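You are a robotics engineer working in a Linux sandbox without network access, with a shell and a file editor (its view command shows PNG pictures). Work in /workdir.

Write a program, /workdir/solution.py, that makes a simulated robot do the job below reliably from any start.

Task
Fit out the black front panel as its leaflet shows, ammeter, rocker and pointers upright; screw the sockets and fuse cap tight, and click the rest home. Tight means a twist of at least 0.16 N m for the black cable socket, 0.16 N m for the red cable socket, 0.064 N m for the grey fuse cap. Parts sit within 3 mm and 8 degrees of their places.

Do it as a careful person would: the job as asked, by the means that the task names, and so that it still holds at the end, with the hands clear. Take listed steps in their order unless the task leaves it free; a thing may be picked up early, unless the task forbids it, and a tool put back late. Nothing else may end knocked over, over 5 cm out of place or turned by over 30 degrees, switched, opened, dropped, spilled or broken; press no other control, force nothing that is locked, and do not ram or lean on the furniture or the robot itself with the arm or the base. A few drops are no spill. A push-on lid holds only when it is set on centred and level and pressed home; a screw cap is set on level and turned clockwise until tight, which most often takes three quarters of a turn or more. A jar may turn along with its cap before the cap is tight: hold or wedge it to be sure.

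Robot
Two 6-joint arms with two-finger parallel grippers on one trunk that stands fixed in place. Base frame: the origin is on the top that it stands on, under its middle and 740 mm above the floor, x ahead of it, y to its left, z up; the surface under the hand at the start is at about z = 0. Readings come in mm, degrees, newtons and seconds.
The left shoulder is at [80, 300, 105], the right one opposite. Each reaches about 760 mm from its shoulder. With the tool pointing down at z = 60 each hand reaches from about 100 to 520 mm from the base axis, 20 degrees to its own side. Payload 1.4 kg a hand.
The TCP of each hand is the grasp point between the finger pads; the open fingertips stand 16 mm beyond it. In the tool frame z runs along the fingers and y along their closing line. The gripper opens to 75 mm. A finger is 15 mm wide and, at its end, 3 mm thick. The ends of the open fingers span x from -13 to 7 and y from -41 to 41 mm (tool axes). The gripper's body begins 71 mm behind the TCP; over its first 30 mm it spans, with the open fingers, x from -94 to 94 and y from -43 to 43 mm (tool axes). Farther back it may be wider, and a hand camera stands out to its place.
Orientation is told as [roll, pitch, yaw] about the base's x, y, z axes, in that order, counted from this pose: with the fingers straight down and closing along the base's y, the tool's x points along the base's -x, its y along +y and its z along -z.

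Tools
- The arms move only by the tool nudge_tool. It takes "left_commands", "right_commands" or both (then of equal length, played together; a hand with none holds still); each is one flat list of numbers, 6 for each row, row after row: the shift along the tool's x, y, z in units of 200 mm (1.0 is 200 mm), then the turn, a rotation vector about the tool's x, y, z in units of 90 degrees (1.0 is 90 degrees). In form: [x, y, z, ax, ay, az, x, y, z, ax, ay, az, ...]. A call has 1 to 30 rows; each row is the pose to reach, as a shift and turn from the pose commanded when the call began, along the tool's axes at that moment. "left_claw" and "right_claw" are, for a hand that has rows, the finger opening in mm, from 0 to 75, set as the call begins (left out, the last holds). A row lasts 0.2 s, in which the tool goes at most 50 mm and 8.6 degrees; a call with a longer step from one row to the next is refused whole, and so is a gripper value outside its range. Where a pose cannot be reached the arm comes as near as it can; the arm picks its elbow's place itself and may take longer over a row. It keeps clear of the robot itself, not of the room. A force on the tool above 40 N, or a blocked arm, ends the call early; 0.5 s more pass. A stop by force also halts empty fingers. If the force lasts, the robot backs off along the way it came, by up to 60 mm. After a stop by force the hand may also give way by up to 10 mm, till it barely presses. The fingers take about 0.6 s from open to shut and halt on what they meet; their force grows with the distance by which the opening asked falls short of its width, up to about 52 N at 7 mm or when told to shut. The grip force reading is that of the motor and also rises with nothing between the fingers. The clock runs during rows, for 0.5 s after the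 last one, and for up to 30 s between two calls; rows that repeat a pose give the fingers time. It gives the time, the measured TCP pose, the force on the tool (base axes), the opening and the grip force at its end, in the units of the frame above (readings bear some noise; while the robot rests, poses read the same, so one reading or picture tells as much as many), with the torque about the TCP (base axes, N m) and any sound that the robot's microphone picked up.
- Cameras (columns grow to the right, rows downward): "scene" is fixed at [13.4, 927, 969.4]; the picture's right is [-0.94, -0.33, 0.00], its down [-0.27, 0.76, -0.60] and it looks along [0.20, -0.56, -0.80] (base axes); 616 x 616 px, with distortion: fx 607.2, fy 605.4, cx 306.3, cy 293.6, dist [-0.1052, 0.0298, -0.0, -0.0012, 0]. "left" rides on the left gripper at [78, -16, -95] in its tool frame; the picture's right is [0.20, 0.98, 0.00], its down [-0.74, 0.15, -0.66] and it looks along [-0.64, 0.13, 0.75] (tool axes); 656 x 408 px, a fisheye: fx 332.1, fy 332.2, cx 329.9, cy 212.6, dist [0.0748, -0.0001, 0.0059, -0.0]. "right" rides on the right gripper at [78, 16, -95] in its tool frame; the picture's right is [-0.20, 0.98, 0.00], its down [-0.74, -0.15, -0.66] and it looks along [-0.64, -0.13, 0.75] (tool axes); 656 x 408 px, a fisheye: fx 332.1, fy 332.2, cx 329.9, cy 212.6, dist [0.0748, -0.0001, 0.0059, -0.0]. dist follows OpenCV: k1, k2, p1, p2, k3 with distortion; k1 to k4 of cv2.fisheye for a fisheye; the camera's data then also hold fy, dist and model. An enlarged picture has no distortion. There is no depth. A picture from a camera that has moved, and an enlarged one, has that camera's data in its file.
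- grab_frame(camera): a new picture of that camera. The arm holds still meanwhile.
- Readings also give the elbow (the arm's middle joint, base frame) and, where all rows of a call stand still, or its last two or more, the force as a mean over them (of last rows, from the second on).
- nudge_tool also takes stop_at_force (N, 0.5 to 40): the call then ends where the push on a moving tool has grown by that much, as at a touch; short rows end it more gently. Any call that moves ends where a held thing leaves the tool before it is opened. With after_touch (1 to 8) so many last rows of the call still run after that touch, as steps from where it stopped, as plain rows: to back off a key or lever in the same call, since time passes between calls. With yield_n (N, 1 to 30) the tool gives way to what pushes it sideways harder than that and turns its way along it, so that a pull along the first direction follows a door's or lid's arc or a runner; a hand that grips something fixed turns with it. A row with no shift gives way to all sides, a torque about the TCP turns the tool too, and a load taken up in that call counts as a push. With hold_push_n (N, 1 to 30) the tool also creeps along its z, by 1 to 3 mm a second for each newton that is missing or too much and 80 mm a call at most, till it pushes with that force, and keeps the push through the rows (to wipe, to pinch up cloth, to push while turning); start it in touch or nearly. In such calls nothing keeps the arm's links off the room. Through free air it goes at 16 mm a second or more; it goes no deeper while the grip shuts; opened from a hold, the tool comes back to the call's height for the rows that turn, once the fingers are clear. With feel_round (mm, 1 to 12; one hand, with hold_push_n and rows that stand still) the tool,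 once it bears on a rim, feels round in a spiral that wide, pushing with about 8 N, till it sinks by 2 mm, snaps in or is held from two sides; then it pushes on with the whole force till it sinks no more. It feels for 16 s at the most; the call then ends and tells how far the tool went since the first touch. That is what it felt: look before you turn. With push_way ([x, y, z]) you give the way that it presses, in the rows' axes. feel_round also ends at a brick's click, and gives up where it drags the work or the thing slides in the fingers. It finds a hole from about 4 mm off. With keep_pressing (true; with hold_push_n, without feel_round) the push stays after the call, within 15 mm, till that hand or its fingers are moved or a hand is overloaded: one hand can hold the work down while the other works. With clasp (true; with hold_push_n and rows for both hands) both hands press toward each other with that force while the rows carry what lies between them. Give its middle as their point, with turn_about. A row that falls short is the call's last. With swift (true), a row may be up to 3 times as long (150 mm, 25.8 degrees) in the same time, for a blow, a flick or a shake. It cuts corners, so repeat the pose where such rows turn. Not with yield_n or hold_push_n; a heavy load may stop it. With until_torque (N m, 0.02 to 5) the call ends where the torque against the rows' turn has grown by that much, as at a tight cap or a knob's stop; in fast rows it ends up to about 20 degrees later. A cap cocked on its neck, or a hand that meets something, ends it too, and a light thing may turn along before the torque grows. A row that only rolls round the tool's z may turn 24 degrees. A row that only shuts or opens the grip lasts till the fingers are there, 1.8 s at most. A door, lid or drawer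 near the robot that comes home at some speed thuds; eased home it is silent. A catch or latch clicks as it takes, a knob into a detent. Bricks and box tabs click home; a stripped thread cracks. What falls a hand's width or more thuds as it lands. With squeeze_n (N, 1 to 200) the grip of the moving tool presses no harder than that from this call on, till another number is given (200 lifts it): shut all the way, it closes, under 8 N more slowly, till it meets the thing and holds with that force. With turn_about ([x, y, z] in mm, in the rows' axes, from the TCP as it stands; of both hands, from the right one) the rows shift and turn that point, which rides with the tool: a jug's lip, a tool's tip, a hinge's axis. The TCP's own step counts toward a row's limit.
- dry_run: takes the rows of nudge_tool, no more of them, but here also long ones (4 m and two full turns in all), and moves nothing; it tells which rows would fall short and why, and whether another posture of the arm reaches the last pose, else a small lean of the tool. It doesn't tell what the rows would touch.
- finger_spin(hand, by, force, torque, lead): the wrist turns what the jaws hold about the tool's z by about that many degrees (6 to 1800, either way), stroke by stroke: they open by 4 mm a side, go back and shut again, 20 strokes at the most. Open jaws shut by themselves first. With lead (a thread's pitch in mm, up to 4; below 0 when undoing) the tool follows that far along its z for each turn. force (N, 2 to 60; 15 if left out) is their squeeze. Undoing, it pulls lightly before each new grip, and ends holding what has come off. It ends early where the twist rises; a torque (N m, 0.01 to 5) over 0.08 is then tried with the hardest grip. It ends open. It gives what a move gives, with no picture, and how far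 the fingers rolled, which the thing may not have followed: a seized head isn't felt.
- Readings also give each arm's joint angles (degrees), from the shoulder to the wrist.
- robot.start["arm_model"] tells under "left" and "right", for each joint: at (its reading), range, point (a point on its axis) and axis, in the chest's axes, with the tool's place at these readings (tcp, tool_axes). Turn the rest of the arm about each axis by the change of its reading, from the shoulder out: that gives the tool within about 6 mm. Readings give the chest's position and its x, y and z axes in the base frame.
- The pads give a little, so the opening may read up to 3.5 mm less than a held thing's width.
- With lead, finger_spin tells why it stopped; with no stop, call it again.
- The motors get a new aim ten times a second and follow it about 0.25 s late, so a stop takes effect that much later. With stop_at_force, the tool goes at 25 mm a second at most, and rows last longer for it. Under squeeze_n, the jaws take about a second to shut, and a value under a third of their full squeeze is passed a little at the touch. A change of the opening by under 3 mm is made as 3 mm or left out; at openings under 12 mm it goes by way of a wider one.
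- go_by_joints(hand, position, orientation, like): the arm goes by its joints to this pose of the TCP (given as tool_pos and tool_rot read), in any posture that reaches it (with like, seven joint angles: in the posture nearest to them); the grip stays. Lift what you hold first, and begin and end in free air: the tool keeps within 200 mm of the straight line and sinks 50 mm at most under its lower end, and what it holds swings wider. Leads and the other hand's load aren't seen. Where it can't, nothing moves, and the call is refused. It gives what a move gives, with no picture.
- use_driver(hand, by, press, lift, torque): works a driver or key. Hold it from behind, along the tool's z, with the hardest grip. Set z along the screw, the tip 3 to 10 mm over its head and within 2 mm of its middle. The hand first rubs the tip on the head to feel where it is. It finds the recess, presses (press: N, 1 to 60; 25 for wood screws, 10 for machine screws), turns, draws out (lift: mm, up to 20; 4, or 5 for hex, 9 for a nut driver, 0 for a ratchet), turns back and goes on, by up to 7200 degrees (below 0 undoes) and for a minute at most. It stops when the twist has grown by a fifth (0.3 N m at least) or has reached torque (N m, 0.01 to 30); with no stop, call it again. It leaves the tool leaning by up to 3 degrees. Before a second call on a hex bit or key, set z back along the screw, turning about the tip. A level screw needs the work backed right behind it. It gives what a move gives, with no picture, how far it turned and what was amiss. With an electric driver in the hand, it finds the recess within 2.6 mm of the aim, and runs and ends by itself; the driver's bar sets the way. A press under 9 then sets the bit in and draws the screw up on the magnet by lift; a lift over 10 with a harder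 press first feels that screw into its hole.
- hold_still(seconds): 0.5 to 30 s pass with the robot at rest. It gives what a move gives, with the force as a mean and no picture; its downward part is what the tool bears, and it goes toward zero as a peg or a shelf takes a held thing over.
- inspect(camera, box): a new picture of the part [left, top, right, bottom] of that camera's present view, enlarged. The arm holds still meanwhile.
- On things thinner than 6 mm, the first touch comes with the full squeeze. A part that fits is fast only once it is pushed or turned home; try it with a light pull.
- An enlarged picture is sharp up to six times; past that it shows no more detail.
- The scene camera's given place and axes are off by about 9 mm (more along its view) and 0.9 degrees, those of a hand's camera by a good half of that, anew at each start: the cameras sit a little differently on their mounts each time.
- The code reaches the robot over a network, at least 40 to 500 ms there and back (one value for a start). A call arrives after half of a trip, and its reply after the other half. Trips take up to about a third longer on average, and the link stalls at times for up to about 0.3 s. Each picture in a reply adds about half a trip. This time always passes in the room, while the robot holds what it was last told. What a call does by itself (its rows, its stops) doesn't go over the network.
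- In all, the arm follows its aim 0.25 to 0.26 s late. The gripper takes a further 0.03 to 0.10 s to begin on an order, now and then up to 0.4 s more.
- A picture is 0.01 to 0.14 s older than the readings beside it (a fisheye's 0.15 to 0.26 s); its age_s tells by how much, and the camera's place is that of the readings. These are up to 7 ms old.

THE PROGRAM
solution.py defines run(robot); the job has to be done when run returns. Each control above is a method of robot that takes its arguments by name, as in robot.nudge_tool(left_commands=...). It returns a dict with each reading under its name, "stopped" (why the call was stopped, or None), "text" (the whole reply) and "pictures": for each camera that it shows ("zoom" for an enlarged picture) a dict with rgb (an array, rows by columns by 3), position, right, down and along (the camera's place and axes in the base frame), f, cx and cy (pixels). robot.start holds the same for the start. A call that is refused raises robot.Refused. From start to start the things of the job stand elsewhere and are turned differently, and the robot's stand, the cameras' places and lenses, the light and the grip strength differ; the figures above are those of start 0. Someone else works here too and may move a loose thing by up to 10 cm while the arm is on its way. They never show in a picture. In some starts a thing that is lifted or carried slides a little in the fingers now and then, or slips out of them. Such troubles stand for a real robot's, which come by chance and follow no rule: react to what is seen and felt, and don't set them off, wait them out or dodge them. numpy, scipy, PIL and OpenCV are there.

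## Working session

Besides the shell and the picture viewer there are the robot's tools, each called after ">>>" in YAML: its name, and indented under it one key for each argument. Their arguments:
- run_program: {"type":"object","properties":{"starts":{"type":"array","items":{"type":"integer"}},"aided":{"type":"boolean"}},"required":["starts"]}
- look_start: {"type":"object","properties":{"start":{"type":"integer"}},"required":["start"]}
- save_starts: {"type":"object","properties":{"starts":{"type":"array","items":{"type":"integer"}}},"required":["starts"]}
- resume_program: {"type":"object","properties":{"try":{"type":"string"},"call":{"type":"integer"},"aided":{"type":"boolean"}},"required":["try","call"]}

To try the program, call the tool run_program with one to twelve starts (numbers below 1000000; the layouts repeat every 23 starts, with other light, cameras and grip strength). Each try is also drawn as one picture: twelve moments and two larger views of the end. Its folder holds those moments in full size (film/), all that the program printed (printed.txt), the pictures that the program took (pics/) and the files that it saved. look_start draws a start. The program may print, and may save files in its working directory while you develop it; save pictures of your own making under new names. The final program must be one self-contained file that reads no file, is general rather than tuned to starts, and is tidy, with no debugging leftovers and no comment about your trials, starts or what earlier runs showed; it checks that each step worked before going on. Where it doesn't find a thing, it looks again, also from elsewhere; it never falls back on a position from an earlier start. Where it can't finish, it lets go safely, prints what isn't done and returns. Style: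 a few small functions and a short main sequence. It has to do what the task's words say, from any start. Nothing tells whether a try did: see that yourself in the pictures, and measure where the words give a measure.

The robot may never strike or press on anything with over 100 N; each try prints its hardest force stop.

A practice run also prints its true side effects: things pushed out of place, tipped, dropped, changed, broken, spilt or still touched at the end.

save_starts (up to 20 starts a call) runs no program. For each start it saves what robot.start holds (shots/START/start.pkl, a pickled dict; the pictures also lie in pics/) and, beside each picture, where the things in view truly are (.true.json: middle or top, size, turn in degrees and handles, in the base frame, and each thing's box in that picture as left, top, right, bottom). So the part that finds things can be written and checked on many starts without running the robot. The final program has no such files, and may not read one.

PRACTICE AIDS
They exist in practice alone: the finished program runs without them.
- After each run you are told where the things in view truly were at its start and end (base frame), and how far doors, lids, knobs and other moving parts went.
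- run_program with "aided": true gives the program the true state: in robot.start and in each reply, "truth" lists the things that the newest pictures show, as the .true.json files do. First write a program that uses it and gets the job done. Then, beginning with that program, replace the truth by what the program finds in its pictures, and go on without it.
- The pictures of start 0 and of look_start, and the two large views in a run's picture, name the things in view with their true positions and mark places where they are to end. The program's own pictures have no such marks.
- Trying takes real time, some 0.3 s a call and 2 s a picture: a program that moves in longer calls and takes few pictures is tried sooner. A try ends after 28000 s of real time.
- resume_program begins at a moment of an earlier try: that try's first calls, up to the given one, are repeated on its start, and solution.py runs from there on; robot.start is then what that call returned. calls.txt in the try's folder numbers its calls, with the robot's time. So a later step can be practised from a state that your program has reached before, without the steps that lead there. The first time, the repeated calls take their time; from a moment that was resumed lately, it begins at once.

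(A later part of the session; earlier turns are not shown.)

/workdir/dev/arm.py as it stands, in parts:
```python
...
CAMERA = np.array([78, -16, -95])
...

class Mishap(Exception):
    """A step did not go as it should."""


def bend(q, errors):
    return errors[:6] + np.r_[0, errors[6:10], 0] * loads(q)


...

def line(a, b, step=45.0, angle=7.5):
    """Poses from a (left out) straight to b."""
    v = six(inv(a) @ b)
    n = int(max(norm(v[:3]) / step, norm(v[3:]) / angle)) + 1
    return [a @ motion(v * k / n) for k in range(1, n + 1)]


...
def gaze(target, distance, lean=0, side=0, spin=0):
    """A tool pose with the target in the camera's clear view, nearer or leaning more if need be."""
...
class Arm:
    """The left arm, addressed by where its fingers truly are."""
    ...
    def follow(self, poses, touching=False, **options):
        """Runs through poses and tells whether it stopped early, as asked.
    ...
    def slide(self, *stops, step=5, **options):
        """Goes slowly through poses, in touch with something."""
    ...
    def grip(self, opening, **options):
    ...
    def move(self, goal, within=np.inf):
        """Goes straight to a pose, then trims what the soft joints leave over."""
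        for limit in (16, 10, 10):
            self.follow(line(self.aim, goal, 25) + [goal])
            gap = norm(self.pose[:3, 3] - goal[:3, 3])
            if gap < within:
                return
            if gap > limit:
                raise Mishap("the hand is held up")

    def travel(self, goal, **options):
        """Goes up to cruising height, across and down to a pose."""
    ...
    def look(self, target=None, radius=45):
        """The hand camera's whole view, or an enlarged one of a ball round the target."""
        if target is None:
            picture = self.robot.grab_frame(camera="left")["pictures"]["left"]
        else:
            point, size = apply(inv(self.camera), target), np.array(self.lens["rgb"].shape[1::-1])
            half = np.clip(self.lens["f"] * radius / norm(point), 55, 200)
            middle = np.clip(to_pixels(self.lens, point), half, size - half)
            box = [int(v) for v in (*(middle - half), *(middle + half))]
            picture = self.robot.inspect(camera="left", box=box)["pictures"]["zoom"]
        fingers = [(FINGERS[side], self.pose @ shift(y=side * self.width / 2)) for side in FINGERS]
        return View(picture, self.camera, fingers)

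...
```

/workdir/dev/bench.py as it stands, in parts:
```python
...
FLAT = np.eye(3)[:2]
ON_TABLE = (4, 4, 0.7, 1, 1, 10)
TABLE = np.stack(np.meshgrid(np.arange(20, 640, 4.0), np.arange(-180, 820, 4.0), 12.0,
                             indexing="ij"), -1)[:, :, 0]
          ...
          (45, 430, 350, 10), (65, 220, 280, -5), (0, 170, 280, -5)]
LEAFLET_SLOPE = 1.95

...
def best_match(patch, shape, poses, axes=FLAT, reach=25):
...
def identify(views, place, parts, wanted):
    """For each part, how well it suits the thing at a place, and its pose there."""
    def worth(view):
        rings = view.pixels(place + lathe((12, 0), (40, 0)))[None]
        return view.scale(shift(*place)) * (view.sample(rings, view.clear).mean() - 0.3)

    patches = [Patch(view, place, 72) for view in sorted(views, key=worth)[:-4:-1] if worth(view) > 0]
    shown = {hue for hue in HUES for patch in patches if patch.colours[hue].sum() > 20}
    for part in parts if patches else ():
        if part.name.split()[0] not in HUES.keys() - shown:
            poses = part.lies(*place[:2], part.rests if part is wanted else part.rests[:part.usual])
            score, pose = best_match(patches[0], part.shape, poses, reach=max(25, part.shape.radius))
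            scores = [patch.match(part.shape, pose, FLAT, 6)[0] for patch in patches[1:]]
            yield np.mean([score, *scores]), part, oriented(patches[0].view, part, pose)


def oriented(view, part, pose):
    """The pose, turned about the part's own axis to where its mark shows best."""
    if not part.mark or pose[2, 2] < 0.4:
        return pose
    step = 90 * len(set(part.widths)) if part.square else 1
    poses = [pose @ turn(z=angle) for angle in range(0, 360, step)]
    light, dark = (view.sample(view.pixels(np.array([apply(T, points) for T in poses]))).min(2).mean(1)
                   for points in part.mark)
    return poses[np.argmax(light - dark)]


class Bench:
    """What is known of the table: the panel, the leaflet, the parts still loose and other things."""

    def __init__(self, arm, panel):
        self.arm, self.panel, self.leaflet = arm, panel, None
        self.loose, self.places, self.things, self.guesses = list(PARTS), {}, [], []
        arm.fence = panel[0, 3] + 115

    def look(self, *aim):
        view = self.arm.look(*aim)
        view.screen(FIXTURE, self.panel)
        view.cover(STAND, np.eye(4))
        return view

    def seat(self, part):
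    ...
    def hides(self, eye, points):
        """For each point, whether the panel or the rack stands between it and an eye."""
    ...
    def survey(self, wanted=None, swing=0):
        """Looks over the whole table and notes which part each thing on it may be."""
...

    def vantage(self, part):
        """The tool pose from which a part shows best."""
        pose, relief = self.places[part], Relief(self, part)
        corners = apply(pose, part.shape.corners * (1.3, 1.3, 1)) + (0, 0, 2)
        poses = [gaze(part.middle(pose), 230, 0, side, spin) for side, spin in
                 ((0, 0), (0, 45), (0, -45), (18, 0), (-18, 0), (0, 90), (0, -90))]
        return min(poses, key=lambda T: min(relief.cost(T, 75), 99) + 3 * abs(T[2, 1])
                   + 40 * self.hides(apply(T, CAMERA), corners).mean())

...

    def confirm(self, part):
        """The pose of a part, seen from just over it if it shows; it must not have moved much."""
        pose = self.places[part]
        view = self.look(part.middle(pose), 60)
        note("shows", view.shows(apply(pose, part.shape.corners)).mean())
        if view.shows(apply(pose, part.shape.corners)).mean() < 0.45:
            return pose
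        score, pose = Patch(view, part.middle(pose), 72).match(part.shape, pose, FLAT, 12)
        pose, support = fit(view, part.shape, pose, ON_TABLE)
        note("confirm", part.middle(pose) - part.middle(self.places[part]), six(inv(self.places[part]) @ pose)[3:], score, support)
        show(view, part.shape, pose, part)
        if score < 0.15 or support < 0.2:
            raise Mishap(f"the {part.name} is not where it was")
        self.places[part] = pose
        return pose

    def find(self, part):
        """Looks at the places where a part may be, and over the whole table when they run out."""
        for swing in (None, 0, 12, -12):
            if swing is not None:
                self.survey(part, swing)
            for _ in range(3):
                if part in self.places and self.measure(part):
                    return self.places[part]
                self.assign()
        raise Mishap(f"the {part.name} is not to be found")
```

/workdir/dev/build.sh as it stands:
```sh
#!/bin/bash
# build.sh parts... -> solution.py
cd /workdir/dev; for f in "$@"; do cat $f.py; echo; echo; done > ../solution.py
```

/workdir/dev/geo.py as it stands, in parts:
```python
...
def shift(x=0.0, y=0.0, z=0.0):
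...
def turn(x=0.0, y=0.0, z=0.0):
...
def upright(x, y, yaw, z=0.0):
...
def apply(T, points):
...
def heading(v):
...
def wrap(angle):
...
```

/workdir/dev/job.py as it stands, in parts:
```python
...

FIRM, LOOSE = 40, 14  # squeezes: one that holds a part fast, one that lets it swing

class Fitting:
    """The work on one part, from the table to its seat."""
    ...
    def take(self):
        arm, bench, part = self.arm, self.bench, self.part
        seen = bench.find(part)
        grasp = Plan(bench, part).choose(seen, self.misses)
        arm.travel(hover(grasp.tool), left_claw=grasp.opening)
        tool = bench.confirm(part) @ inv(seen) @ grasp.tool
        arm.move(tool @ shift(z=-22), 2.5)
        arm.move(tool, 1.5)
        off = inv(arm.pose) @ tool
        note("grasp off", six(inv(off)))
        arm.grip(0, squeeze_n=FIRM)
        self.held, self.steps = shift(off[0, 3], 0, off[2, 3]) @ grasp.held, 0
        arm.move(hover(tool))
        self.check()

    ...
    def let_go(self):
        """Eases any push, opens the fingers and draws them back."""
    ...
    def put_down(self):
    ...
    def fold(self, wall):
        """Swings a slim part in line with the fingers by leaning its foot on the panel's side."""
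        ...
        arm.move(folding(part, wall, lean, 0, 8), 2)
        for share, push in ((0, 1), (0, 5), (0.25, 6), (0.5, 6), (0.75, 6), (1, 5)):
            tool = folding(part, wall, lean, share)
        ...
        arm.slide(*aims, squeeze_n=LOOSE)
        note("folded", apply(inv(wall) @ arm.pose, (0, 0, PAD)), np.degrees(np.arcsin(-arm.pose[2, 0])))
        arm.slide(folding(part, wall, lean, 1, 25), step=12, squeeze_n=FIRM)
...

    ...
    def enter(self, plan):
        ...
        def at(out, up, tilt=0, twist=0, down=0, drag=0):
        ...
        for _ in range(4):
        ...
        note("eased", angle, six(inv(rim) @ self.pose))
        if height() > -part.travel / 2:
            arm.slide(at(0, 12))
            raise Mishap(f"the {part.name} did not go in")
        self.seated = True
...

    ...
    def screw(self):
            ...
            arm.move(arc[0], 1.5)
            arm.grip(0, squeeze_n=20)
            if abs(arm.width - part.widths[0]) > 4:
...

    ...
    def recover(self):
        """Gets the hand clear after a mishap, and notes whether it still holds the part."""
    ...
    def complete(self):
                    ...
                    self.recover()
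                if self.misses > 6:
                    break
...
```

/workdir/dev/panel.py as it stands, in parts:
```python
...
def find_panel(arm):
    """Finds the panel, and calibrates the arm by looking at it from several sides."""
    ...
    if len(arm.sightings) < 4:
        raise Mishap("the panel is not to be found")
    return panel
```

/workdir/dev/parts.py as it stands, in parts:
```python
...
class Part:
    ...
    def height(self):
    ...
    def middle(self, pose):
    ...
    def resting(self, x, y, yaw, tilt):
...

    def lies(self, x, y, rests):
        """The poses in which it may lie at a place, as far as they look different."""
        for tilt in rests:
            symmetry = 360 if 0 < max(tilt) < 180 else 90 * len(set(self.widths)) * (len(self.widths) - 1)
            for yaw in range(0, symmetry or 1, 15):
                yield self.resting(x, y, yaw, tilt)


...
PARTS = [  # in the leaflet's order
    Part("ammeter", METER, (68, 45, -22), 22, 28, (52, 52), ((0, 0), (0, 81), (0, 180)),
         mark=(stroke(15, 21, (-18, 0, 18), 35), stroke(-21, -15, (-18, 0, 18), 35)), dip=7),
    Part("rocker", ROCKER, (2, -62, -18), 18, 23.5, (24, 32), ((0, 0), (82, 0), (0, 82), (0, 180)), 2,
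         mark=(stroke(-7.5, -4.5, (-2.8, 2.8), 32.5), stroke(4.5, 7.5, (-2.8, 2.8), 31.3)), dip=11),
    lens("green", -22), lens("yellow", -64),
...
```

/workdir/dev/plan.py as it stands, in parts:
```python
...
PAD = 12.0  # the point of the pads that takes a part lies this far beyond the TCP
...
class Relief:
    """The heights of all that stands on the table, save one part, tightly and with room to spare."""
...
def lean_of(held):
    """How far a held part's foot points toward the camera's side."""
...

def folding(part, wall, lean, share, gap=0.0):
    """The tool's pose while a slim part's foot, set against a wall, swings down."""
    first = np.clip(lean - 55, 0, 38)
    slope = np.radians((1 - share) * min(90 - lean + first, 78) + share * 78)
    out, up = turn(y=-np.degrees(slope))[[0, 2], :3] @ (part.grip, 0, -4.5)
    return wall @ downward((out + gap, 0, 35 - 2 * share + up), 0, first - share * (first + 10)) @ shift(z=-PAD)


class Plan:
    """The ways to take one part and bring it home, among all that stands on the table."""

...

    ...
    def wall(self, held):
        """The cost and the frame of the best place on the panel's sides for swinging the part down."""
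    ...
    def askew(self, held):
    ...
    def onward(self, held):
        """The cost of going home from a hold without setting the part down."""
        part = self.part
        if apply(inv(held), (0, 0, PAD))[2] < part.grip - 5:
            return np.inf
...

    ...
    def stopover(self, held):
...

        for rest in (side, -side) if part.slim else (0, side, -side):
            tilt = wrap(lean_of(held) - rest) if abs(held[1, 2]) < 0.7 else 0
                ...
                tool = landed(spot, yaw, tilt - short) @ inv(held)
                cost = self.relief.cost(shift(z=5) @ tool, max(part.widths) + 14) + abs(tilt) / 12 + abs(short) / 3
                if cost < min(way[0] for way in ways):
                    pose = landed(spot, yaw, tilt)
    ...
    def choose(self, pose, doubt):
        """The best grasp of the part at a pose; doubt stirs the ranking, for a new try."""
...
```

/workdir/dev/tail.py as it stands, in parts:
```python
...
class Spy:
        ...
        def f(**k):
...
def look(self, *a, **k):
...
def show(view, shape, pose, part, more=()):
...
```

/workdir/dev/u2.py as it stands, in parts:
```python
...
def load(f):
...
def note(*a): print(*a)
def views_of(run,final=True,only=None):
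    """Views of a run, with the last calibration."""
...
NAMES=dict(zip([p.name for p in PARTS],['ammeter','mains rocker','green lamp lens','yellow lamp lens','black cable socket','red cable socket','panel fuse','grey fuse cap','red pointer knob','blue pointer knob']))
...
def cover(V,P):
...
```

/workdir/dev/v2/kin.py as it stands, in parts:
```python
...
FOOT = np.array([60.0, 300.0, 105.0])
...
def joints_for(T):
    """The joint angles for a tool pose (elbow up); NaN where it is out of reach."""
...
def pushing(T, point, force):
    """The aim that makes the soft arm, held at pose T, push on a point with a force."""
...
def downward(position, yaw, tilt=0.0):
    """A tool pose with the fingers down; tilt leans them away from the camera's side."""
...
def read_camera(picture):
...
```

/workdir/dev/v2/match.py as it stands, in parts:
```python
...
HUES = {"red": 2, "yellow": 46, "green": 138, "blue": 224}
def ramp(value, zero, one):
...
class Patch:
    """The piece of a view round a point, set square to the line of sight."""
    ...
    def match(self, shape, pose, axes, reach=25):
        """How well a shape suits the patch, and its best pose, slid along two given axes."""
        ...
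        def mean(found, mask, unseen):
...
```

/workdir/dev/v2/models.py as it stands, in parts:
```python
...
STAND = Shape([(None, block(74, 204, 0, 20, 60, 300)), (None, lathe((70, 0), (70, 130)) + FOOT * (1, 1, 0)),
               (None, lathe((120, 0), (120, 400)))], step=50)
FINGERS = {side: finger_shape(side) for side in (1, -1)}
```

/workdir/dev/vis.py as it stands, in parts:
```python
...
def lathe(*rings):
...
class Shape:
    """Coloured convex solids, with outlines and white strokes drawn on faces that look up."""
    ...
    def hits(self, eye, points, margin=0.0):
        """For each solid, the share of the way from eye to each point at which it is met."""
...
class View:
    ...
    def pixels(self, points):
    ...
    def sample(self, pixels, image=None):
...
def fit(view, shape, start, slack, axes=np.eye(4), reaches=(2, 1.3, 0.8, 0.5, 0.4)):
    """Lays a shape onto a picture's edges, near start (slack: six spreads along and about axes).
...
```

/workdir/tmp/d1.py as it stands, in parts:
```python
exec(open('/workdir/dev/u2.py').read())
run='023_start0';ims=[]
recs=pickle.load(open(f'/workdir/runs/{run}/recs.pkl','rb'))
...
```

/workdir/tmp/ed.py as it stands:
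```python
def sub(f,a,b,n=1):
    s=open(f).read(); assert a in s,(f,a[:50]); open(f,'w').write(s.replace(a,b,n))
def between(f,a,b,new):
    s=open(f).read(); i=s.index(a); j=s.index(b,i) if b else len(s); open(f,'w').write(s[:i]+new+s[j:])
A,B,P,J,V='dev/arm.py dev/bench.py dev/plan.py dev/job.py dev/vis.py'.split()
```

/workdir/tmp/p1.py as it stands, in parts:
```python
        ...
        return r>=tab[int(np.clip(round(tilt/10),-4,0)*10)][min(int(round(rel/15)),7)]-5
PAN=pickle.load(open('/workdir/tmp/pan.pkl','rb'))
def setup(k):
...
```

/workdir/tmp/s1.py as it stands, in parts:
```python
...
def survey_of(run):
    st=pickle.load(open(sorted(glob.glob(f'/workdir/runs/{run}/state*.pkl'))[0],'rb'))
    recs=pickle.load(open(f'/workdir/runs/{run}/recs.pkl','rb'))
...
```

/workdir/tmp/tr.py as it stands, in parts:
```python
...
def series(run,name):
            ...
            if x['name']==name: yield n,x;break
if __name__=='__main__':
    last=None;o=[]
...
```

View /workdir/tmp/m.png

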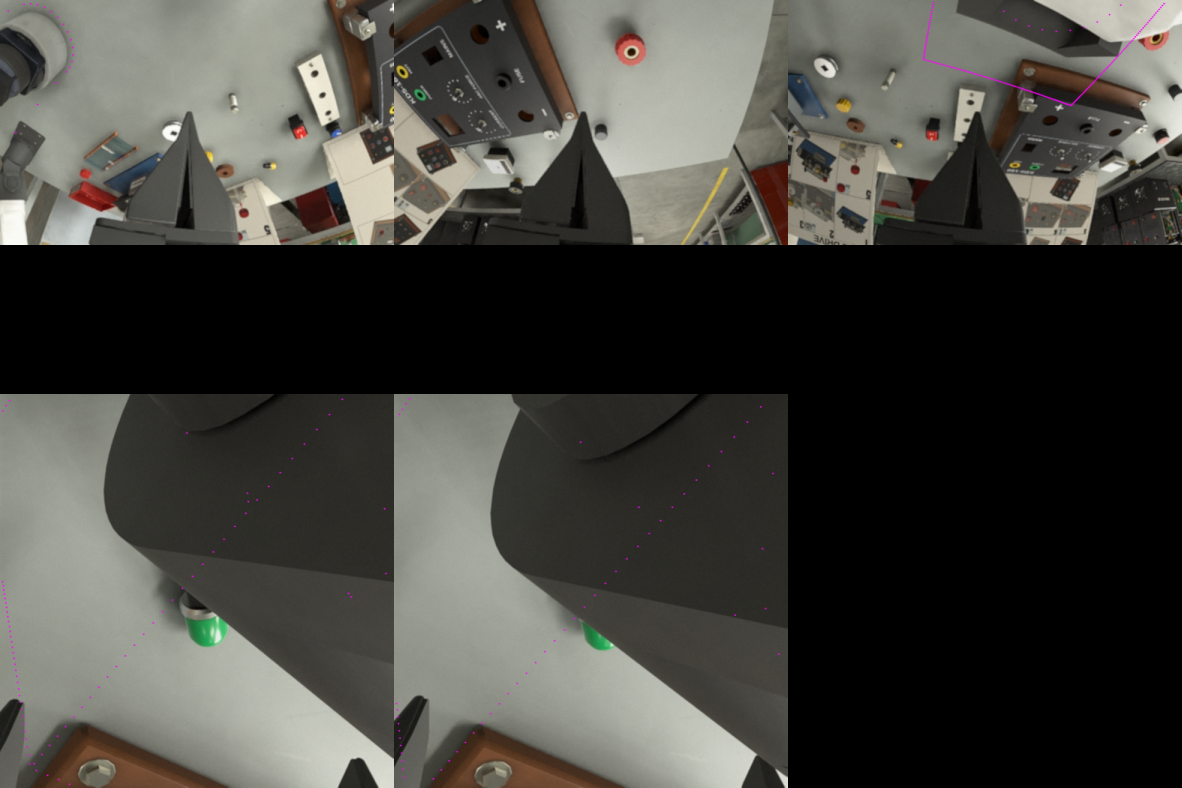

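```bash
cd /workdir; mkdir -p dev/v3; cp dev/*.py dev/v3/; cat > tmp/e.py <<'E'
exec(open('tmp/ed.py').read())
sub('dev/parts.py','((0, 0), (82, 0), (0, 82), (0, 180)), 2,','((0, 0), (82, 0), (90, 0), (0, 82), (0, 90), (0, 180)), 2,')
sub('dev/models.py','FINGERS = {','SHOULDER = Shape([(None, lathe((120, 60), (120, 170)) + FOOT * (1, 1, 0))], step=50)\nFINGERS = {')
# arm
sub(A,'''class Mishap(Exception):
    """A step did not go as it should."""
''','''class Mishap(Exception):
    """A step did not go as it should."""


class Lost(Mishap):
    """A thing is nowhere to be seen."""
''')
sub(A,'''            self.follow(line(self.aim, goal, 25) + [goal])
''','''            swing = np.nan_to_num(abs(joints_for(goal) - joints_for(self.aim))[:3]).max()
            self.follow(line(self.aim, goal, 25, least=int(swing / 3)) + [goal])
''')
sub(A,'def line(a, b, step=45.0, angle=7.5):','def line(a, b, step=45.0, angle=7.5, least=0):')
sub(A,'norm(v[3:]) / angle)) + 1','norm(v[3:]) / angle, least)) + 1')
sub(A,'''        fingers = [(FINGERS''','''        self.read = read_camera(picture) @ inv(self.mount)
        fingers = [(FINGERS''')
sub('dev/panel.py','raise Mishap("the panel','raise Lost("the panel')
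# bench
sub(B,'np.arange(20, 640, 4.0)','np.arange(20, 700, 4.0)')
between(B,'    for part in parts if patches else ():','class Bench:','''    for part in parts if patches else ():
        if part.name.split()[0] in HUES.keys() - shown:
            continue
        for tilt in part.rests if part is wanted else part.rests[:part.usual]:
            poses = part.lies(*place[:2], tilt)
            score, pose = best_match(patches[0], part.shape, poses, reach=max(25, part.shape.radius))
            scores = [patch.match(part.shape, pose, FLAT, 6)[0] for patch in patches[1:]]
            yield np.mean([score, *scores]), part, oriented(patches[0].view, part, pose)


def oriented(view, part, pose):
    """The pose, turned about the part's own axis to where its mark shows best."""
    if not part.mark or pose[2, 2] < 0.4:
        return pose
    step = 90 * len(set(part.widths)) if part.square else 1
    poses = [pose @ turn(z=angle) for angle in range(0, 360, step)]
    light, dark = (view.sample(view.pixels(np.array([apply(T, points) for T in poses]))).min(2).mean(1)
                   for points in part.mark)
    pose = poses[np.argmax(light - dark)]
    return pose if part.square else pose @ turn(z=slant(view, pose, np.array(part.mark[0])))


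def slant(view, pose, pointer):
    """The angle between the white line of a pointer and the points that should lie along it."""
    across = np.linspace(-4, 4, 41)
    light = view.sample(view.pixels(apply(pose, pointer[:, None] + np.outer(across, (0, 1, 0))))).min(2)
    light = ramp((light - light.min(1)[:, None]) / (np.ptp(light, axis=1)[:, None] + 1), 0.3, 0.7) + 1e-6
    slope = np.polyfit(pointer[:, 0], light @ across / light.sum(1), 1)[0]
    return np.clip(np.degrees(slope), -15, 15)


''')
sub('dev/parts.py','''    def lies(self, x, y, rests):
        """The poses in which it may lie at a place, as far as they look different."""
        for tilt in rests:
            symmetry = 360 if 0 < max(tilt) < 180 else 90 * len(set(self.widths)) * (len(self.widths) - 1)
            for yaw in range(0, symmetry or 1, 15):
                yield self.resting(x, y, yaw, tilt)
''','''    def lies(self, x, y, tilt):
        """The poses in which it may lie at a place with a tilt, as far as they look different."""
        symmetry = 360 if 0 < max(tilt) < 180 else 90 * len(set(self.widths)) * self.square
        return [self.resting(x, y, yaw, tilt) for yaw in range(0, symmetry or 1, 15)]
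''')
sub(B,'''        view.cover(STAND, np.eye(4))
''','''        view.cover(STAND, np.eye(4))
        view.screens.append((SHOULDER, np.eye(4)))
''')
between(B,'    def vantage(self','    def confirm(','''    def vantage(self, part, attempt):
        """The tool pose from which a part shows best; each new attempt passes over one more."""
        pose, relief = self.places[part], Relief(self, part)
        corners = apply(pose, part.shape.corners * (1.3, 1.3, 1)) + (0, 0, 2)

        def cost(T):
            eye = apply(T, CAMERA)
            hidden = self.hides(eye, corners) | (SHOULDER.hits(eye, corners).min(0) < 1)
            return min(relief.cost(T, 75), 99) + 3 * abs(T[2, 1]) + 40 * hidden.mean()

        return sorted((gaze(part.middle(pose), 230, 0, side, spin) for side, spin in VANTAGES), key=cost)[attempt]

    def measure(self, part, attempt):
        """Takes a close look at a part; where it is not, that place is given up."""
        self.arm.travel(self.vantage(part, attempt), left_claw=75)
        place = part.middle(self.places.pop(part))
        self.guesses = [(score, p, T) for score, p, T in self.guesses
                        if p is not part or norm(p.middle(T) - place) > 25]
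        view = self.look(place, 60)
        found = list(filter(self.possible, identify([view], place, self.loose, part)))
        note("measure", part.name, [(p.name, round(float(s), 2)) for s, p, _ in sorted(found, key=lambda m: -m[0])[:3]])
        least = max([0.21, *(0.85 * score for score, _, _ in found)])
        starts = [shift(*part.middle(pose)) @ turn(z=yaw) @ shift(*-part.middle(pose)) @ pose
                  for score, seen, pose in found if seen is part and score > least for yaw in (0, -6, 6)]
        pose, support = max([(None, 0), *(fit(view, part.shape, start, ON_TABLE) for start in starts)],
                            key=lambda pair: pair[1])
        if support > 0.25:
            self.places[part] = oriented(view, part, pose)
            note("  at", apply(inv(self.panel), part.middle(pose)), "low", apply(pose, part.shape.corners)[:, 2].min(), "tilt", pose[2, 2], "yaw", heading(self.places[part][:, 0]), support)
            show(view, part.shape, self.places[part], part)
        return part in self.places

''')
sub(B,'LEAFLET_SLOPE = 1.95','VANTAGES = (0, 0), (0, 45), (0, -45), (18, 0), (-18, 0), (0, 90), (0, -90)\nLEAFLET_SLOPE = 1.95')
sub(B,'for swing in (None, 0, 12, -12):','for attempt, swing in enumerate((None, 0, 12, -12)):')
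sub(B,'self.measure(part):','self.measure(part, attempt):')
sub(B,'raise Mishap(f"the {part.name} is not to be found")','raise Lost(f"the {part.name} is not to be found")')
# plan
between(P,'def folding(','class Plan:','''def folding(part, wall, lean, share, gap=0.0):
    """The tool's pose while a slim part's foot, set against a wall, swings down and the tool rights itself."""
    first = np.clip(lean - 35, 0, 38)
    slope = np.interp(share, (0, 0.5), (min(90 - lean + first, 78), 78))
    out, up = turn(y=-slope)[[0, 2], :3] @ (part.grip, 0, -4.5)
    tilt = np.interp(share, (0.4, 1), (first, -10))
    return wall @ downward((out + gap, 0, 35 - 3 * share + up), 0, tilt) @ shift(z=-PAD)


''')
sub(P,'if apply(inv(held), (0, 0, PAD))[2] < part.grip - 5:','if norm(apply(inv(held), (0, 0, PAD)) - (0, 0, part.grip)) > (5.5 if part.slim else 7):')
sub(P,'for rest in (side, -side) if part.slim else (0, side, -side):','for rest in (0, side, -side):')
sub(P,'+ abs(tilt) / 12 + abs(short) / 3','+ abs(tilt) / 12 + abs(short) / 3\n                cost += 30 * (part.slim and not rest)')
# job
sub(J,'''        arm.grip(0, squeeze_n=FIRM)
        self.held, self.steps''','''        arm.grip(0, squeeze_n=LOOSE if part.slim and plan.askew(grasp.held) else FIRM)
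        self.held, self.steps''')
sub(J,'''        grasp = Plan(bench, part).choose(seen, self.misses)
''','''        plan = Plan(bench, part)
        grasp = plan.choose(seen, self.misses)
''')
between(J,'        for share, push in ((0, 1)','        note("folded"','''        for share, push in ((0, 0.1), (0, 0.8), (0.25, 1), (0.5, 0.7), (0.75, 0.6), (1, 0.5)):
            tool = folding(part, wall, lean, share)
            force = wall[:3, :3] @ (-1, 0, max(0.5 - share, 0)) * push * PUSH
            aims.append(pushing(tool, apply(tool, (0, 0, PAD)), force))
        arm.slide(*aims[:4])
        note("half", apply(inv(wall) @ arm.pose, (0, 0, PAD)), np.degrees(np.arcsin(-arm.pose[2, 0])), arm.reply["left_grip_force"])
        arm.slide(*aims[4:])
''')
sub(J,'FIRM, LOOSE = 40, 14','PUSH = 10\nFIRM, LOOSE = 40, 12')
sub(J,'''        if height() > -part.travel / 2:
            arm.slide(at(0, 12))
''','''        if height() > -part.travel / 2 or norm((self.pose - rim)[:2, 3]) > 4:
            arm.slide(shift(z=12 - height()) @ arm.pose)
''')
sub(J,'arm.grip(0, squeeze_n=20)','arm.grip(0, squeeze_n=FIRM)')
sub(J,'if self.misses > 6:','if self.misses > 6 or isinstance(mishap, Lost):')
E
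python3 tmp/e.py; cat > tmp/d2.py <<'E'
exec(open('/workdir/dev/u2.py').read())
exec(open('/workdir/tmp/tr.py').read().split('if __name__')[0])
import re
for run in ('023_start0','023_start4','023_start13','023_start16'):
  st=pickle.load(open(sorted(glob.glob(f'/workdir/runs/{run}/state*.pkl'))[0],'rb'));P=st['panel']
  for part in PARTS[8:]:
    ns=[int(re.search(r's(\d+)_',f.split('/')[-1]).group(1)) for f in glob.glob(f'/workdir/runs/{run}/s*_{part.name.replace(" ","")}.png')]
    S=dict(series(run,NAMES[part.name]));o=[]
    for v in views_of(run,only=ns):
        t=S.get(v.n) or S.get(v.n+1) or S.get(v.n-1)
        if not t: continue
        pan=np.array(pickle.load(open('/workdir/tmp/pan.pkl','rb'))[int(run[9:])])
        c=apply(P@inv(upright(*pan,0,50)),t['centre'])
        T=upright(c[0],c[1],t['yaw']+90,c[2]-10.6)
        s,T=Patch(v,c,60).match(part.shape,T,FLAT,10)
        T,sup=fit(v,part.shape,T,(3,3,2,2,2,3))
        T2=oriented(v,part,T);a=slant(v,T2,np.array(part.mark[0]))
        _s=slant;slant=lambda *a:0;T1=oriented(v,part,T);slant=_s
        o.append(f"{wrap(heading(T1[:,0])-90-t['yaw']-heading(P[:,0])):.0f}>{wrap(heading(T2[:,0])-90-t['yaw']-heading(P[:,0])):.1f}({sup:.1f})")
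    print(run,part.name,*o)
E
python3 tmp/d2.py
```

```text
023_start0 red knob 2>-0.2(0.5) 1>-0.4(0.5) -2>-0.3(0.6) 2>-0.4(0.5) -1>0.5(0.5)
023_start0 blue knob -6>-0.7(0.6) 6>-0.3(0.5) 7>0.1(0.5) 6>1.6(0.6) -1>0.3(0.5)
023_start4 red knob 6>0.5(0.5) 2>0.2(0.5) 3>0.2(0.5) -7>-1.9(0.5) -6>-1.0(0.4) -6>-0.6(0.5) 5>-0.3(0.5)
023_start4 blue knob 1>0.3(0.6) -0>-0.1(0.6) -5>-0.3(0.6) -5>-1.1(0.6) -5>-0.7(0.6) -4>0.1(0.5)
023_start13 red knob 5>0.3(0.5) -3>0.5(0.4) -5>-0.1(0.5) -5>-0.9(0.5) 5>0.2(0.5)
023_start13 blue knob -2>0.3(0.6) -4>-0.0(0.6) -2>-0.8(0.6) -4>-1.1(0.6) 2>-0.1(0.5)
023_start16 red knob -1>-0.1(0.5) -2>-0.4(0.5) -1>0.7(0.4) 3>0.3(0.6) 6>0.3(0.5)
023_start16 blue knob 6>-0.5(0.6) 7>-0.3(0.6) 6>-0.6(0.6) 7>0.5(0.6) 7>0.9(0.6)
```

```bash
cd /workdir; cat > dev/e13.py <<'E'
import traceback
def topple(w):
    arm, part = w.arm, w.part
    plan = Plan(w.bench, part); spot = plan.spots[0]
    if abs(lean_of(w.held)) > 40: return w.put_down()
    tool = downward(spot + (0, 0, 0), heading(spot - FOOT), lean_of(w.held) - 35); T = tool @ w.held
    tool = shift(*spot[:2] - part.middle(T)[:2], 2 - apply(T, part.shape.corners)[:, 2].min()) @ tool
    arm.travel(shift(z=20) @ tool); arm.move(tool); w.let_go()
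    w.bench.places[part] = part.resting(*spot[:2], 0, (0, 90))
def run(robot):
    global LOOSE, PUSH
    robot = Spy(robot); arm = Arm(robot)
    panel = find_panel(arm); bench = Bench(arm, panel); bench.survey()
    for part in (PARTS[6], PARTS[2]):
        for LOOSE, PUSH in [(12, 10), (8, 8), (20, 14), (12, 7), (12, 13)]:
            w = Fitting(bench, part); note('=====', part.name, LOOSE, PUSH)
            try:
                for _ in range(4):
                    w.take(); plan = Plan(bench, part)
                    if not plan.askew(w.held): topple(w)
                    elif plan.onward(w.held) == np.inf: w.put_down()
                    else:
                        l0 = lean_of(w.held); w.fold(plan.wall(w.held)[1])
                        note('RESULT', part.name, LOOSE, PUSH, l0, lean_of(w.held), apply(inv(w.held), (0, 0, PAD)), arm.reply['left_grip_force'], arm.width)
                        topple(w); break
            except Lost: break
            except Mishap as m: note('MISHAP', m); w.recover(); arm.grip(60)
            except Exception: note('CRASH', traceback.format_exc()[-700:].replace('\n', ' ')); return
E
dev/build.sh geo kin vis models parts match arm panel bench plan job tail e13; python3 -c "import solution"; rm -f log.txt
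```

```text
(no output)
```

>>> run_program:
  starts: [0,4,13,16,9,30]
  aided: true

```text
start 0: the program ran to its end; ended at 413 s after 246 calls; force stops 0; side effects: none; picture: runs/024_start0/film.png
truly, at the start (base frame, mm): panel fuse middle [250.0, 160.0, 19.0], turned 104.0 degrees; ammeter middle [388.0, 633.0, 18.0], turned -103.0 degrees; mains rocker middle [363.0, 223.0, 17.0], turned -92.0 degrees; green lamp lens middle [132.0, 339.0, 8.0], turned 52.0 degrees; yellow lamp lens middle [454.0, 132.0, 8.0], turned 40.0 degrees; black cable socket middle [409.0, 738.0, 17.0], turned -79.0 degrees; red cable socket middle [100.0, 463.0, 17.0], turned 90.0 degrees; grey fuse cap middle [166.0, 605.0, 10.0], turned -132.0 degrees; red pointer knob middle [278.0, 700.0, 11.0], turned -130.0 degrees; blue pointer knob middle [426.0, 283.0, 11.0], turned -34.0 degrees; red scrap tray middle [300.0, -340.0, 15.0], turned -90.0 degrees; red guard knob middle [220.0, -235.0, 9.0], turned 180.0 degrees; panel leaflet middle [568.0, 458.0, 133.0], turned -93.0 degrees; drive leaflet middle [579.0, -125.0, 133.0], turned -90.0 degrees; worn drive roller middle [410.0, 45.0, 6.0], turned -90.0 degrees; yellow roller knob middle [340.0, 45.0, 9.0], turned 180.0 degrees
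truly, at the end (base frame, mm): panel fuse middle [189.0, 129.0, 5.0], turned -45.0 degrees; ammeter middle [388.0, 633.0, 18.0], turned -103.0 degrees; mains rocker middle [363.0, 223.0, 17.0], turned -92.0 degrees; green lamp lens middle [132.0, 339.0, 8.0], turned 52.0 degrees; yellow lamp lens middle [454.0, 132.0, 8.0], turned 40.0 degrees; black cable socket middle [409.0, 738.0, 17.0], turned -79.0 degrees; red cable socket middle [100.0, 463.0, 17.0], turned 90.0 degrees; grey fuse cap middle [166.0, 605.0, 10.0], turned -132.0 degrees; red pointer knob middle [278.0, 700.0, 11.0], turned -130.0 degrees; blue pointer knob middle [426.0, 283.0, 11.0], turned -34.0 degrees; red scrap tray middle [300.0, -340.0, 15.0], turned -90.0 degrees; red guard knob middle [220.0, -235.0, 9.0], turned 180.0 degrees; drive leaflet middle [579.0, -125.0, 133.0], turned -90.0 degrees; clear roller guard middle [215.0, -115.0, 6.0], turned -90.0 degrees; new drive roller middle [250.0, 45.0, 6.0], turned -65.0 degrees; worn drive roller middle [410.0, 45.0, 6.0], turned -90.0 degrees

start 4: the program ran to its end; ended at 788 s after 354 calls; force stops 0; side effects: none; picture: runs/024_start4/film.png
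truly, at the start (base frame, mm): panel fuse middle [508.0, 76.0, 19.0], turned 142.0 degrees; ammeter middle [391.0, 502.0, 18.0], turned -99.0 degrees; mains rocker middle [425.0, 218.0, 17.0], turned 105.0 degrees; green lamp lens middle [572.0, 80.0, 8.0], turned 132.0 degrees; yellow lamp lens middle [425.0, 81.0, 8.0], turned 38.0 degrees; black cable socket middle [445.0, 615.0, 17.0], turned 146.0 degrees; red cable socket middle [252.0, 122.0, 17.0], turned 89.0 degrees; grey fuse cap middle [198.0, 365.0, 10.0], turned -109.0 degrees; red pointer knob middle [231.0, 499.0, 11.0], turned -20.0 degrees; blue pointer knob middle [237.0, 200.0, 11.0], turned 25.0 degrees; red guard knob middle [270.0, -335.0, 9.0], turned 180.0 degrees; red scrap tray middle [350.0, -440.0, 15.0], turned -90.0 degrees; clear roller guard middle [265.0, -215.0, 6.0], turned -90.0 degrees; drive leaflet middle [629.0, -225.0, 133.0], turned -90.0 degrees; yellow roller knob middle [390.0, -55.0, 9.0], turned 180.0 degrees; worn drive roller middle [460.0, -55.0, 6.0], turned -90.0 degrees
truly, at the end (base frame, mm): panel fuse middle [74.0, 534.0, 5.0], turned 73.0 degrees; ammeter middle [391.0, 502.0, 18.0], turned -99.0 degrees; mains rocker middle [425.0, 218.0, 17.0], turned 105.0 degrees; green lamp lens middle [609.0, 7.0, 8.0], turned -56.0 degrees; yellow lamp lens middle [425.0, 81.0, 8.0], turned 38.0 degrees; black cable socket middle [445.0, 615.0, 17.0], turned 146.0 degrees; red cable socket middle [252.0, 122.0, 17.0], turned 89.0 degrees; grey fuse cap middle [198.0, 365.0, 10.0], turned -109.0 degrees; red pointer knob middle [231.0, 499.0, 11.0], turned -20.0 degrees; blue pointer knob middle [237.0, 200.0, 11.0], turned 25.0 degrees; red guard knob middle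 [270.0, -335.0, 9.0], turned 180.0 degrees; red scrap tray middle [350.0, -440.0, 15.0], turned -90.0 degrees; worn drive roller middle [460.0, -55.0, 6.0], turned -90.0 degrees; clear roller guard middle [265.0, -215.0, 6.0], turned -90.0 degrees; yellow roller knob middle [390.0, -55.0, 9.0], turned 180.0 degrees; drive leaflet middle [629.0, -225.0, 133.0], turned -90.0 degrees

start 13: the program ran to its end; ended at 770 s after 352 calls; force stops 0; side effects: none; picture: runs/024_start13/film.png
truly, at the start (base frame, mm): panel fuse middle [398.0, 124.0, 19.0], turned -167.0 degrees; ammeter middle [356.0, 640.0, 18.0], turned 57.0 degrees; mains rocker middle [454.0, 259.0, 12.0], turned 143.0 degrees; green lamp lens middle [205.0, 334.0, 8.0], turned 94.0 degrees; yellow lamp lens middle [220.0, 466.0, 8.0], turned 55.0 degrees; black cable socket middle [259.0, 580.0, 17.0], turned -178.0 degrees; red cable socket middle [168.0, 222.0, 17.0], turned 102.0 degrees; grey fuse cap middle [387.0, 551.0, 10.0], turned -118.0 degrees; red pointer knob middle [332.0, 534.0, 11.0], turned 75.0 degrees; blue pointer knob middle [262.0, 193.0, 11.0], turned -135.0 degrees; red scrap tray middle [350.0, -390.0, 15.0], turned -90.0 degrees; red guard knob middle [270.0, -285.0, 9.0], turned 180.0 degrees; clear roller guard middle [265.0, -165.0, 6.0], turned -90.0 degrees; drive leaflet middle [629.0, -175.0, 133.0], turned -90.0 degrees; yellow roller knob middle [390.0, -5.0, 9.0], turned 180.0 degrees; worn drive roller middle [460.0, -5.0, 6.0], turned -90.0 degrees
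truly, at the end (base frame, mm): panel fuse middle [213.0, 118.0, 5.0], turned 117.0 degrees; ammeter middle [356.0, 640.0, 18.0], turned 57.0 degrees; mains rocker middle [454.0, 259.0, 12.0], turned 143.0 degrees; green lamp lens middle [130.0, 574.0, 8.0], turned -12.0 degrees; yellow lamp lens middle [220.0, 466.0, 8.0], turned 55.0 degrees; black cable socket middle [259.0, 580.0, 17.0], turned -178.0 degrees; red cable socket middle [168.0, 222.0, 17.0], turned 102.0 degrees; grey fuse cap middle [387.0, 551.0, 10.0], turned -118.0 degrees; red pointer knob middle [332.0, 534.0, 11.0], turned 75.0 degrees; blue pointer knob middle [262.0, 193.0, 11.0], turned -135.0 degrees; red scrap tray middle [350.0, -390.0, 15.0], turned -90.0 degrees; red guard knob middle [270.0, -285.0, 9.0], turned 180.0 degrees; clear roller guard middle [265.0, -165.0, 6.0], turned -90.0 degrees; drive leaflet middle [629.0, -175.0, 133.0], turned -90.0 degrees; yellow roller knob middle [390.0, -5.0, 9.0], turned 180.0 degrees; worn drive roller middle [460.0, -5.0, 6.0], turned -90.0 degrees

start 16: the program ran to its end; ended at 499 s after 268 calls; force stops 3, the hardest at 40 N; side effects: none; picture: runs/024_start16/film.png
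truly, at the start (base frame, mm): panel fuse middle [279.0, 148.0, 19.0], turned -39.0 degrees; ammeter middle [361.0, 625.0, 18.0], turned -19.0 degrees; mains rocker middle [368.0, 228.0, 17.0], turned -139.0 degrees; green lamp lens middle [173.0, 227.0, 8.0], turned 108.0 degrees; yellow lamp lens middle [159.0, 412.0, 8.0], turned 29.0 degrees; black cable socket middle [377.0, 707.0, 17.0], turned 147.0 degrees; red cable socket middle [429.0, 262.0, 17.0], turned 164.0 degrees; grey fuse cap middle [433.0, 590.0, 10.0], turned -149.0 degrees; red pointer knob middle [139.0, 620.0, 11.0], turned 153.0 degrees; blue pointer knob middle [202.0, 281.0, 11.0], turned 158.0 degrees; red scrap tray middle [300.0, -340.0, 15.0], turned -90.0 degrees; red guard knob middle [220.0, -235.0, 9.0], turned 180.0 degrees; drive leaflet middle [579.0, -125.0, 133.0], turned -90.0 degrees; clear roller guard middle [215.0, -115.0, 6.0], turned -90.0 degrees; worn drive roller middle [410.0, 45.0, 6.0], turned -90.0 degrees; yellow roller knob middle [340.0, 45.0, 9.0], turned 180.0 degrees
truly, at the end (base frame, mm): panel fuse middle [293.0, 148.0, 19.0], turned -167.0 degrees; ammeter middle [361.0, 625.0, 18.0], turned -19.0 degrees; mains rocker middle [368.0, 228.0, 17.0], turned -139.0 degrees; green lamp lens middle [262.0, 73.0, 8.0], turned 71.0 degrees; yellow lamp lens middle [159.0, 412.0, 8.0], turned 29.0 degrees; black cable socket middle [377.0, 707.0, 17.0], turned 147.0 degrees; red cable socket middle [429.0, 262.0, 17.0], turned 164.0 degrees; red pointer knob middle [139.0, 620.0, 11.0], turned 153.0 degrees; blue pointer knob middle [202.0, 281.0, 11.0], turned 158.0 degrees; new drive roller middle [268.0, 35.0, 6.0], turned -58.0 degrees; yellow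 roller knob middle [340.0, 45.0, 9.0], turned 180.0 degrees; red scrap tray middle [300.0, -340.0, 15.0], turned -90.0 degrees; worn drive roller middle [410.0, 45.0, 6.0], turned -90.0 degrees; clear roller guard middle [215.0, -115.0, 6.0], turned -90.0 degrees; red guard knob middle [220.0, -235.0, 9.0], turned 180.0 degrees; drive leaflet middle [579.0, -125.0, 133.0], turned -90.0 degrees

start 9: the program ran to its end; ended at 854 s after 371 calls; force stops 1, the hardest at 40 N; side effects: none; picture: runs/024_start9/film.png
truly, at the start (base frame, mm): panel fuse middle [256.0, 136.0, 19.0], turned -143.0 degrees; ammeter middle [375.0, 604.0, 18.0], turned 145.0 degrees; mains rocker middle [489.0, 187.0, 12.0], turned 78.0 degrees; green lamp lens middle [378.0, 154.0, 8.0], turned 94.0 degrees; yellow lamp lens middle [330.0, 174.0, 8.0], turned 59.0 degrees; black cable socket middle [229.0, 659.0, 17.0], turned -80.0 degrees; red cable socket middle [418.0, 232.0, 17.0], turned -118.0 degrees; grey fuse cap middle [110.0, 664.0, 10.0], turned 85.0 degrees; red pointer knob middle [120.0, 447.0, 11.0], turned -129.0 degrees; blue pointer knob middle [327.0, 319.0, 11.0], turned 88.0 degrees; red scrap tray middle [300.0, -340.0, 15.0], turned -90.0 degrees; red guard knob middle [220.0, -235.0, 9.0], turned 180.0 degrees; panel leaflet middle [579.0, 465.0, 133.0], turned -90.0 degrees; drive leaflet middle [579.0, -125.0, 133.0], turned -90.0 degrees; worn drive roller middle [410.0, 45.0, 6.0], turned -90.0 degrees; yellow roller knob middle [340.0, 45.0, 9.0], turned 180.0 degrees
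truly, at the end (base frame, mm): panel fuse middle [209.0, 220.0, 5.0], turned 24.0 degrees; ammeter middle [375.0, 604.0, 18.0], turned 145.0 degrees; mains rocker middle [489.0, 187.0, 12.0], turned 78.0 degrees; green lamp lens middle [83.0, 556.0, 8.0], turned 98.0 degrees; yellow lamp lens middle [330.0, 174.0, 8.0], turned 59.0 degrees; black cable socket middle [229.0, 659.0, 17.0], turned -80.0 degrees; red cable socket middle [418.0, 232.0, 17.0], turned -118.0 degrees; grey fuse cap middle [110.0, 664.0, 10.0], turned 85.0 degrees; red pointer knob middle [120.0, 447.0, 11.0], turned -129.0 degrees; red scrap tray middle [300.0, -340.0, 15.0], turned -90.0 degrees; red guard knob middle [220.0, -235.0, 9.0], turned 180.0 degrees; drive leaflet middle [579.0, -125.0, 133.0], turned -90.0 degrees; clear roller guard middle [215.0, -115.0, 6.0], turned -90.0 degrees; worn drive roller middle [410.0, 45.0, 6.0], turned -90.0 degrees; yellow roller knob middle [340.0, 45.0, 9.0], turned 180.0 degrees; new drive roller middle [250.0, 45.0, 6.0], turned -65.0 degrees

start 30: the program ran to its end; ended at 1130 s after 490 calls; force stops 2, the hardest at 40 N; side effects: none; picture: runs/024_start30/film.png
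truly, at the start (base frame, mm): panel fuse middle [226.0, 513.0, 19.0], turned 150.0 degrees; ammeter middle [433.0, 569.0, 18.0], turned -131.0 degrees; mains rocker middle [463.0, 222.0, 12.0], turned 102.0 degrees; green lamp lens middle [183.0, 288.0, 8.0], turned -118.0 degrees; yellow lamp lens middle [291.0, 137.0, 8.0], turned -170.0 degrees; black cable socket middle [270.0, 563.0, 17.0], turned -55.0 degrees; red cable socket middle [246.0, 263.0, 17.0], turned 176.0 degrees; grey fuse cap middle [351.0, 529.0, 10.0], turned -12.0 degrees; red pointer knob middle [315.0, 636.0, 11.0], turned -130.0 degrees; blue pointer knob middle [349.0, 164.0, 11.0], turned -49.0 degrees; red scrap tray middle [350.0, -390.0, 15.0], turned -90.0 degrees; red guard knob middle [270.0, -285.0, 9.0], turned 180.0 degrees; clear roller guard middle [265.0, -165.0, 6.0], turned -90.0 degrees; drive leaflet middle [629.0, -175.0, 133.0], turned -90.0 degrees; yellow roller knob middle [390.0, -5.0, 9.0], turned 180.0 degrees; worn drive roller middle [460.0, -5.0, 6.0], turned -90.0 degrees
truly, at the end (base frame, mm): panel fuse middle [144.0, 508.0, 5.0], turned -119.0 degrees; ammeter middle [433.0, 569.0, 18.0], turned -131.0 degrees; mains rocker middle [463.0, 222.0, 12.0], turned 102.0 degrees; green lamp lens middle [312.0, 297.0, 27.0], turned 36.0 degrees; yellow lamp lens middle [291.0, 137.0, 8.0], turned -170.0 degrees; black cable socket middle [270.0, 563.0, 17.0], turned -55.0 degrees; red cable socket middle [246.0, 263.0, 17.0], turned 176.0 degrees; red pointer knob middle [315.0, 636.0, 11.0], turned -130.0 degrees; blue pointer knob middle [349.0, 164.0, 11.0], turned -49.0 degrees; red scrap tray middle [350.0, -390.0, 15.0], turned -90.0 degrees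; red guard knob middle [270.0, -285.0, 9.0], turned 180.0 degrees; clear roller guard middle [265.0, -165.0, 6.0], turned -90.0 degrees; drive leaflet middle [629.0, -175.0, 133.0], turned -90.0 degrees; panel leaflet middle [613.0, 382.0, 133.0], turned -91.0 degrees; new drive roller middle [300.0, -5.0, 6.0], turned -65.0 degrees; yellow roller knob middle [390.0, -5.0, 9.0], turned 180.0 degrees
```

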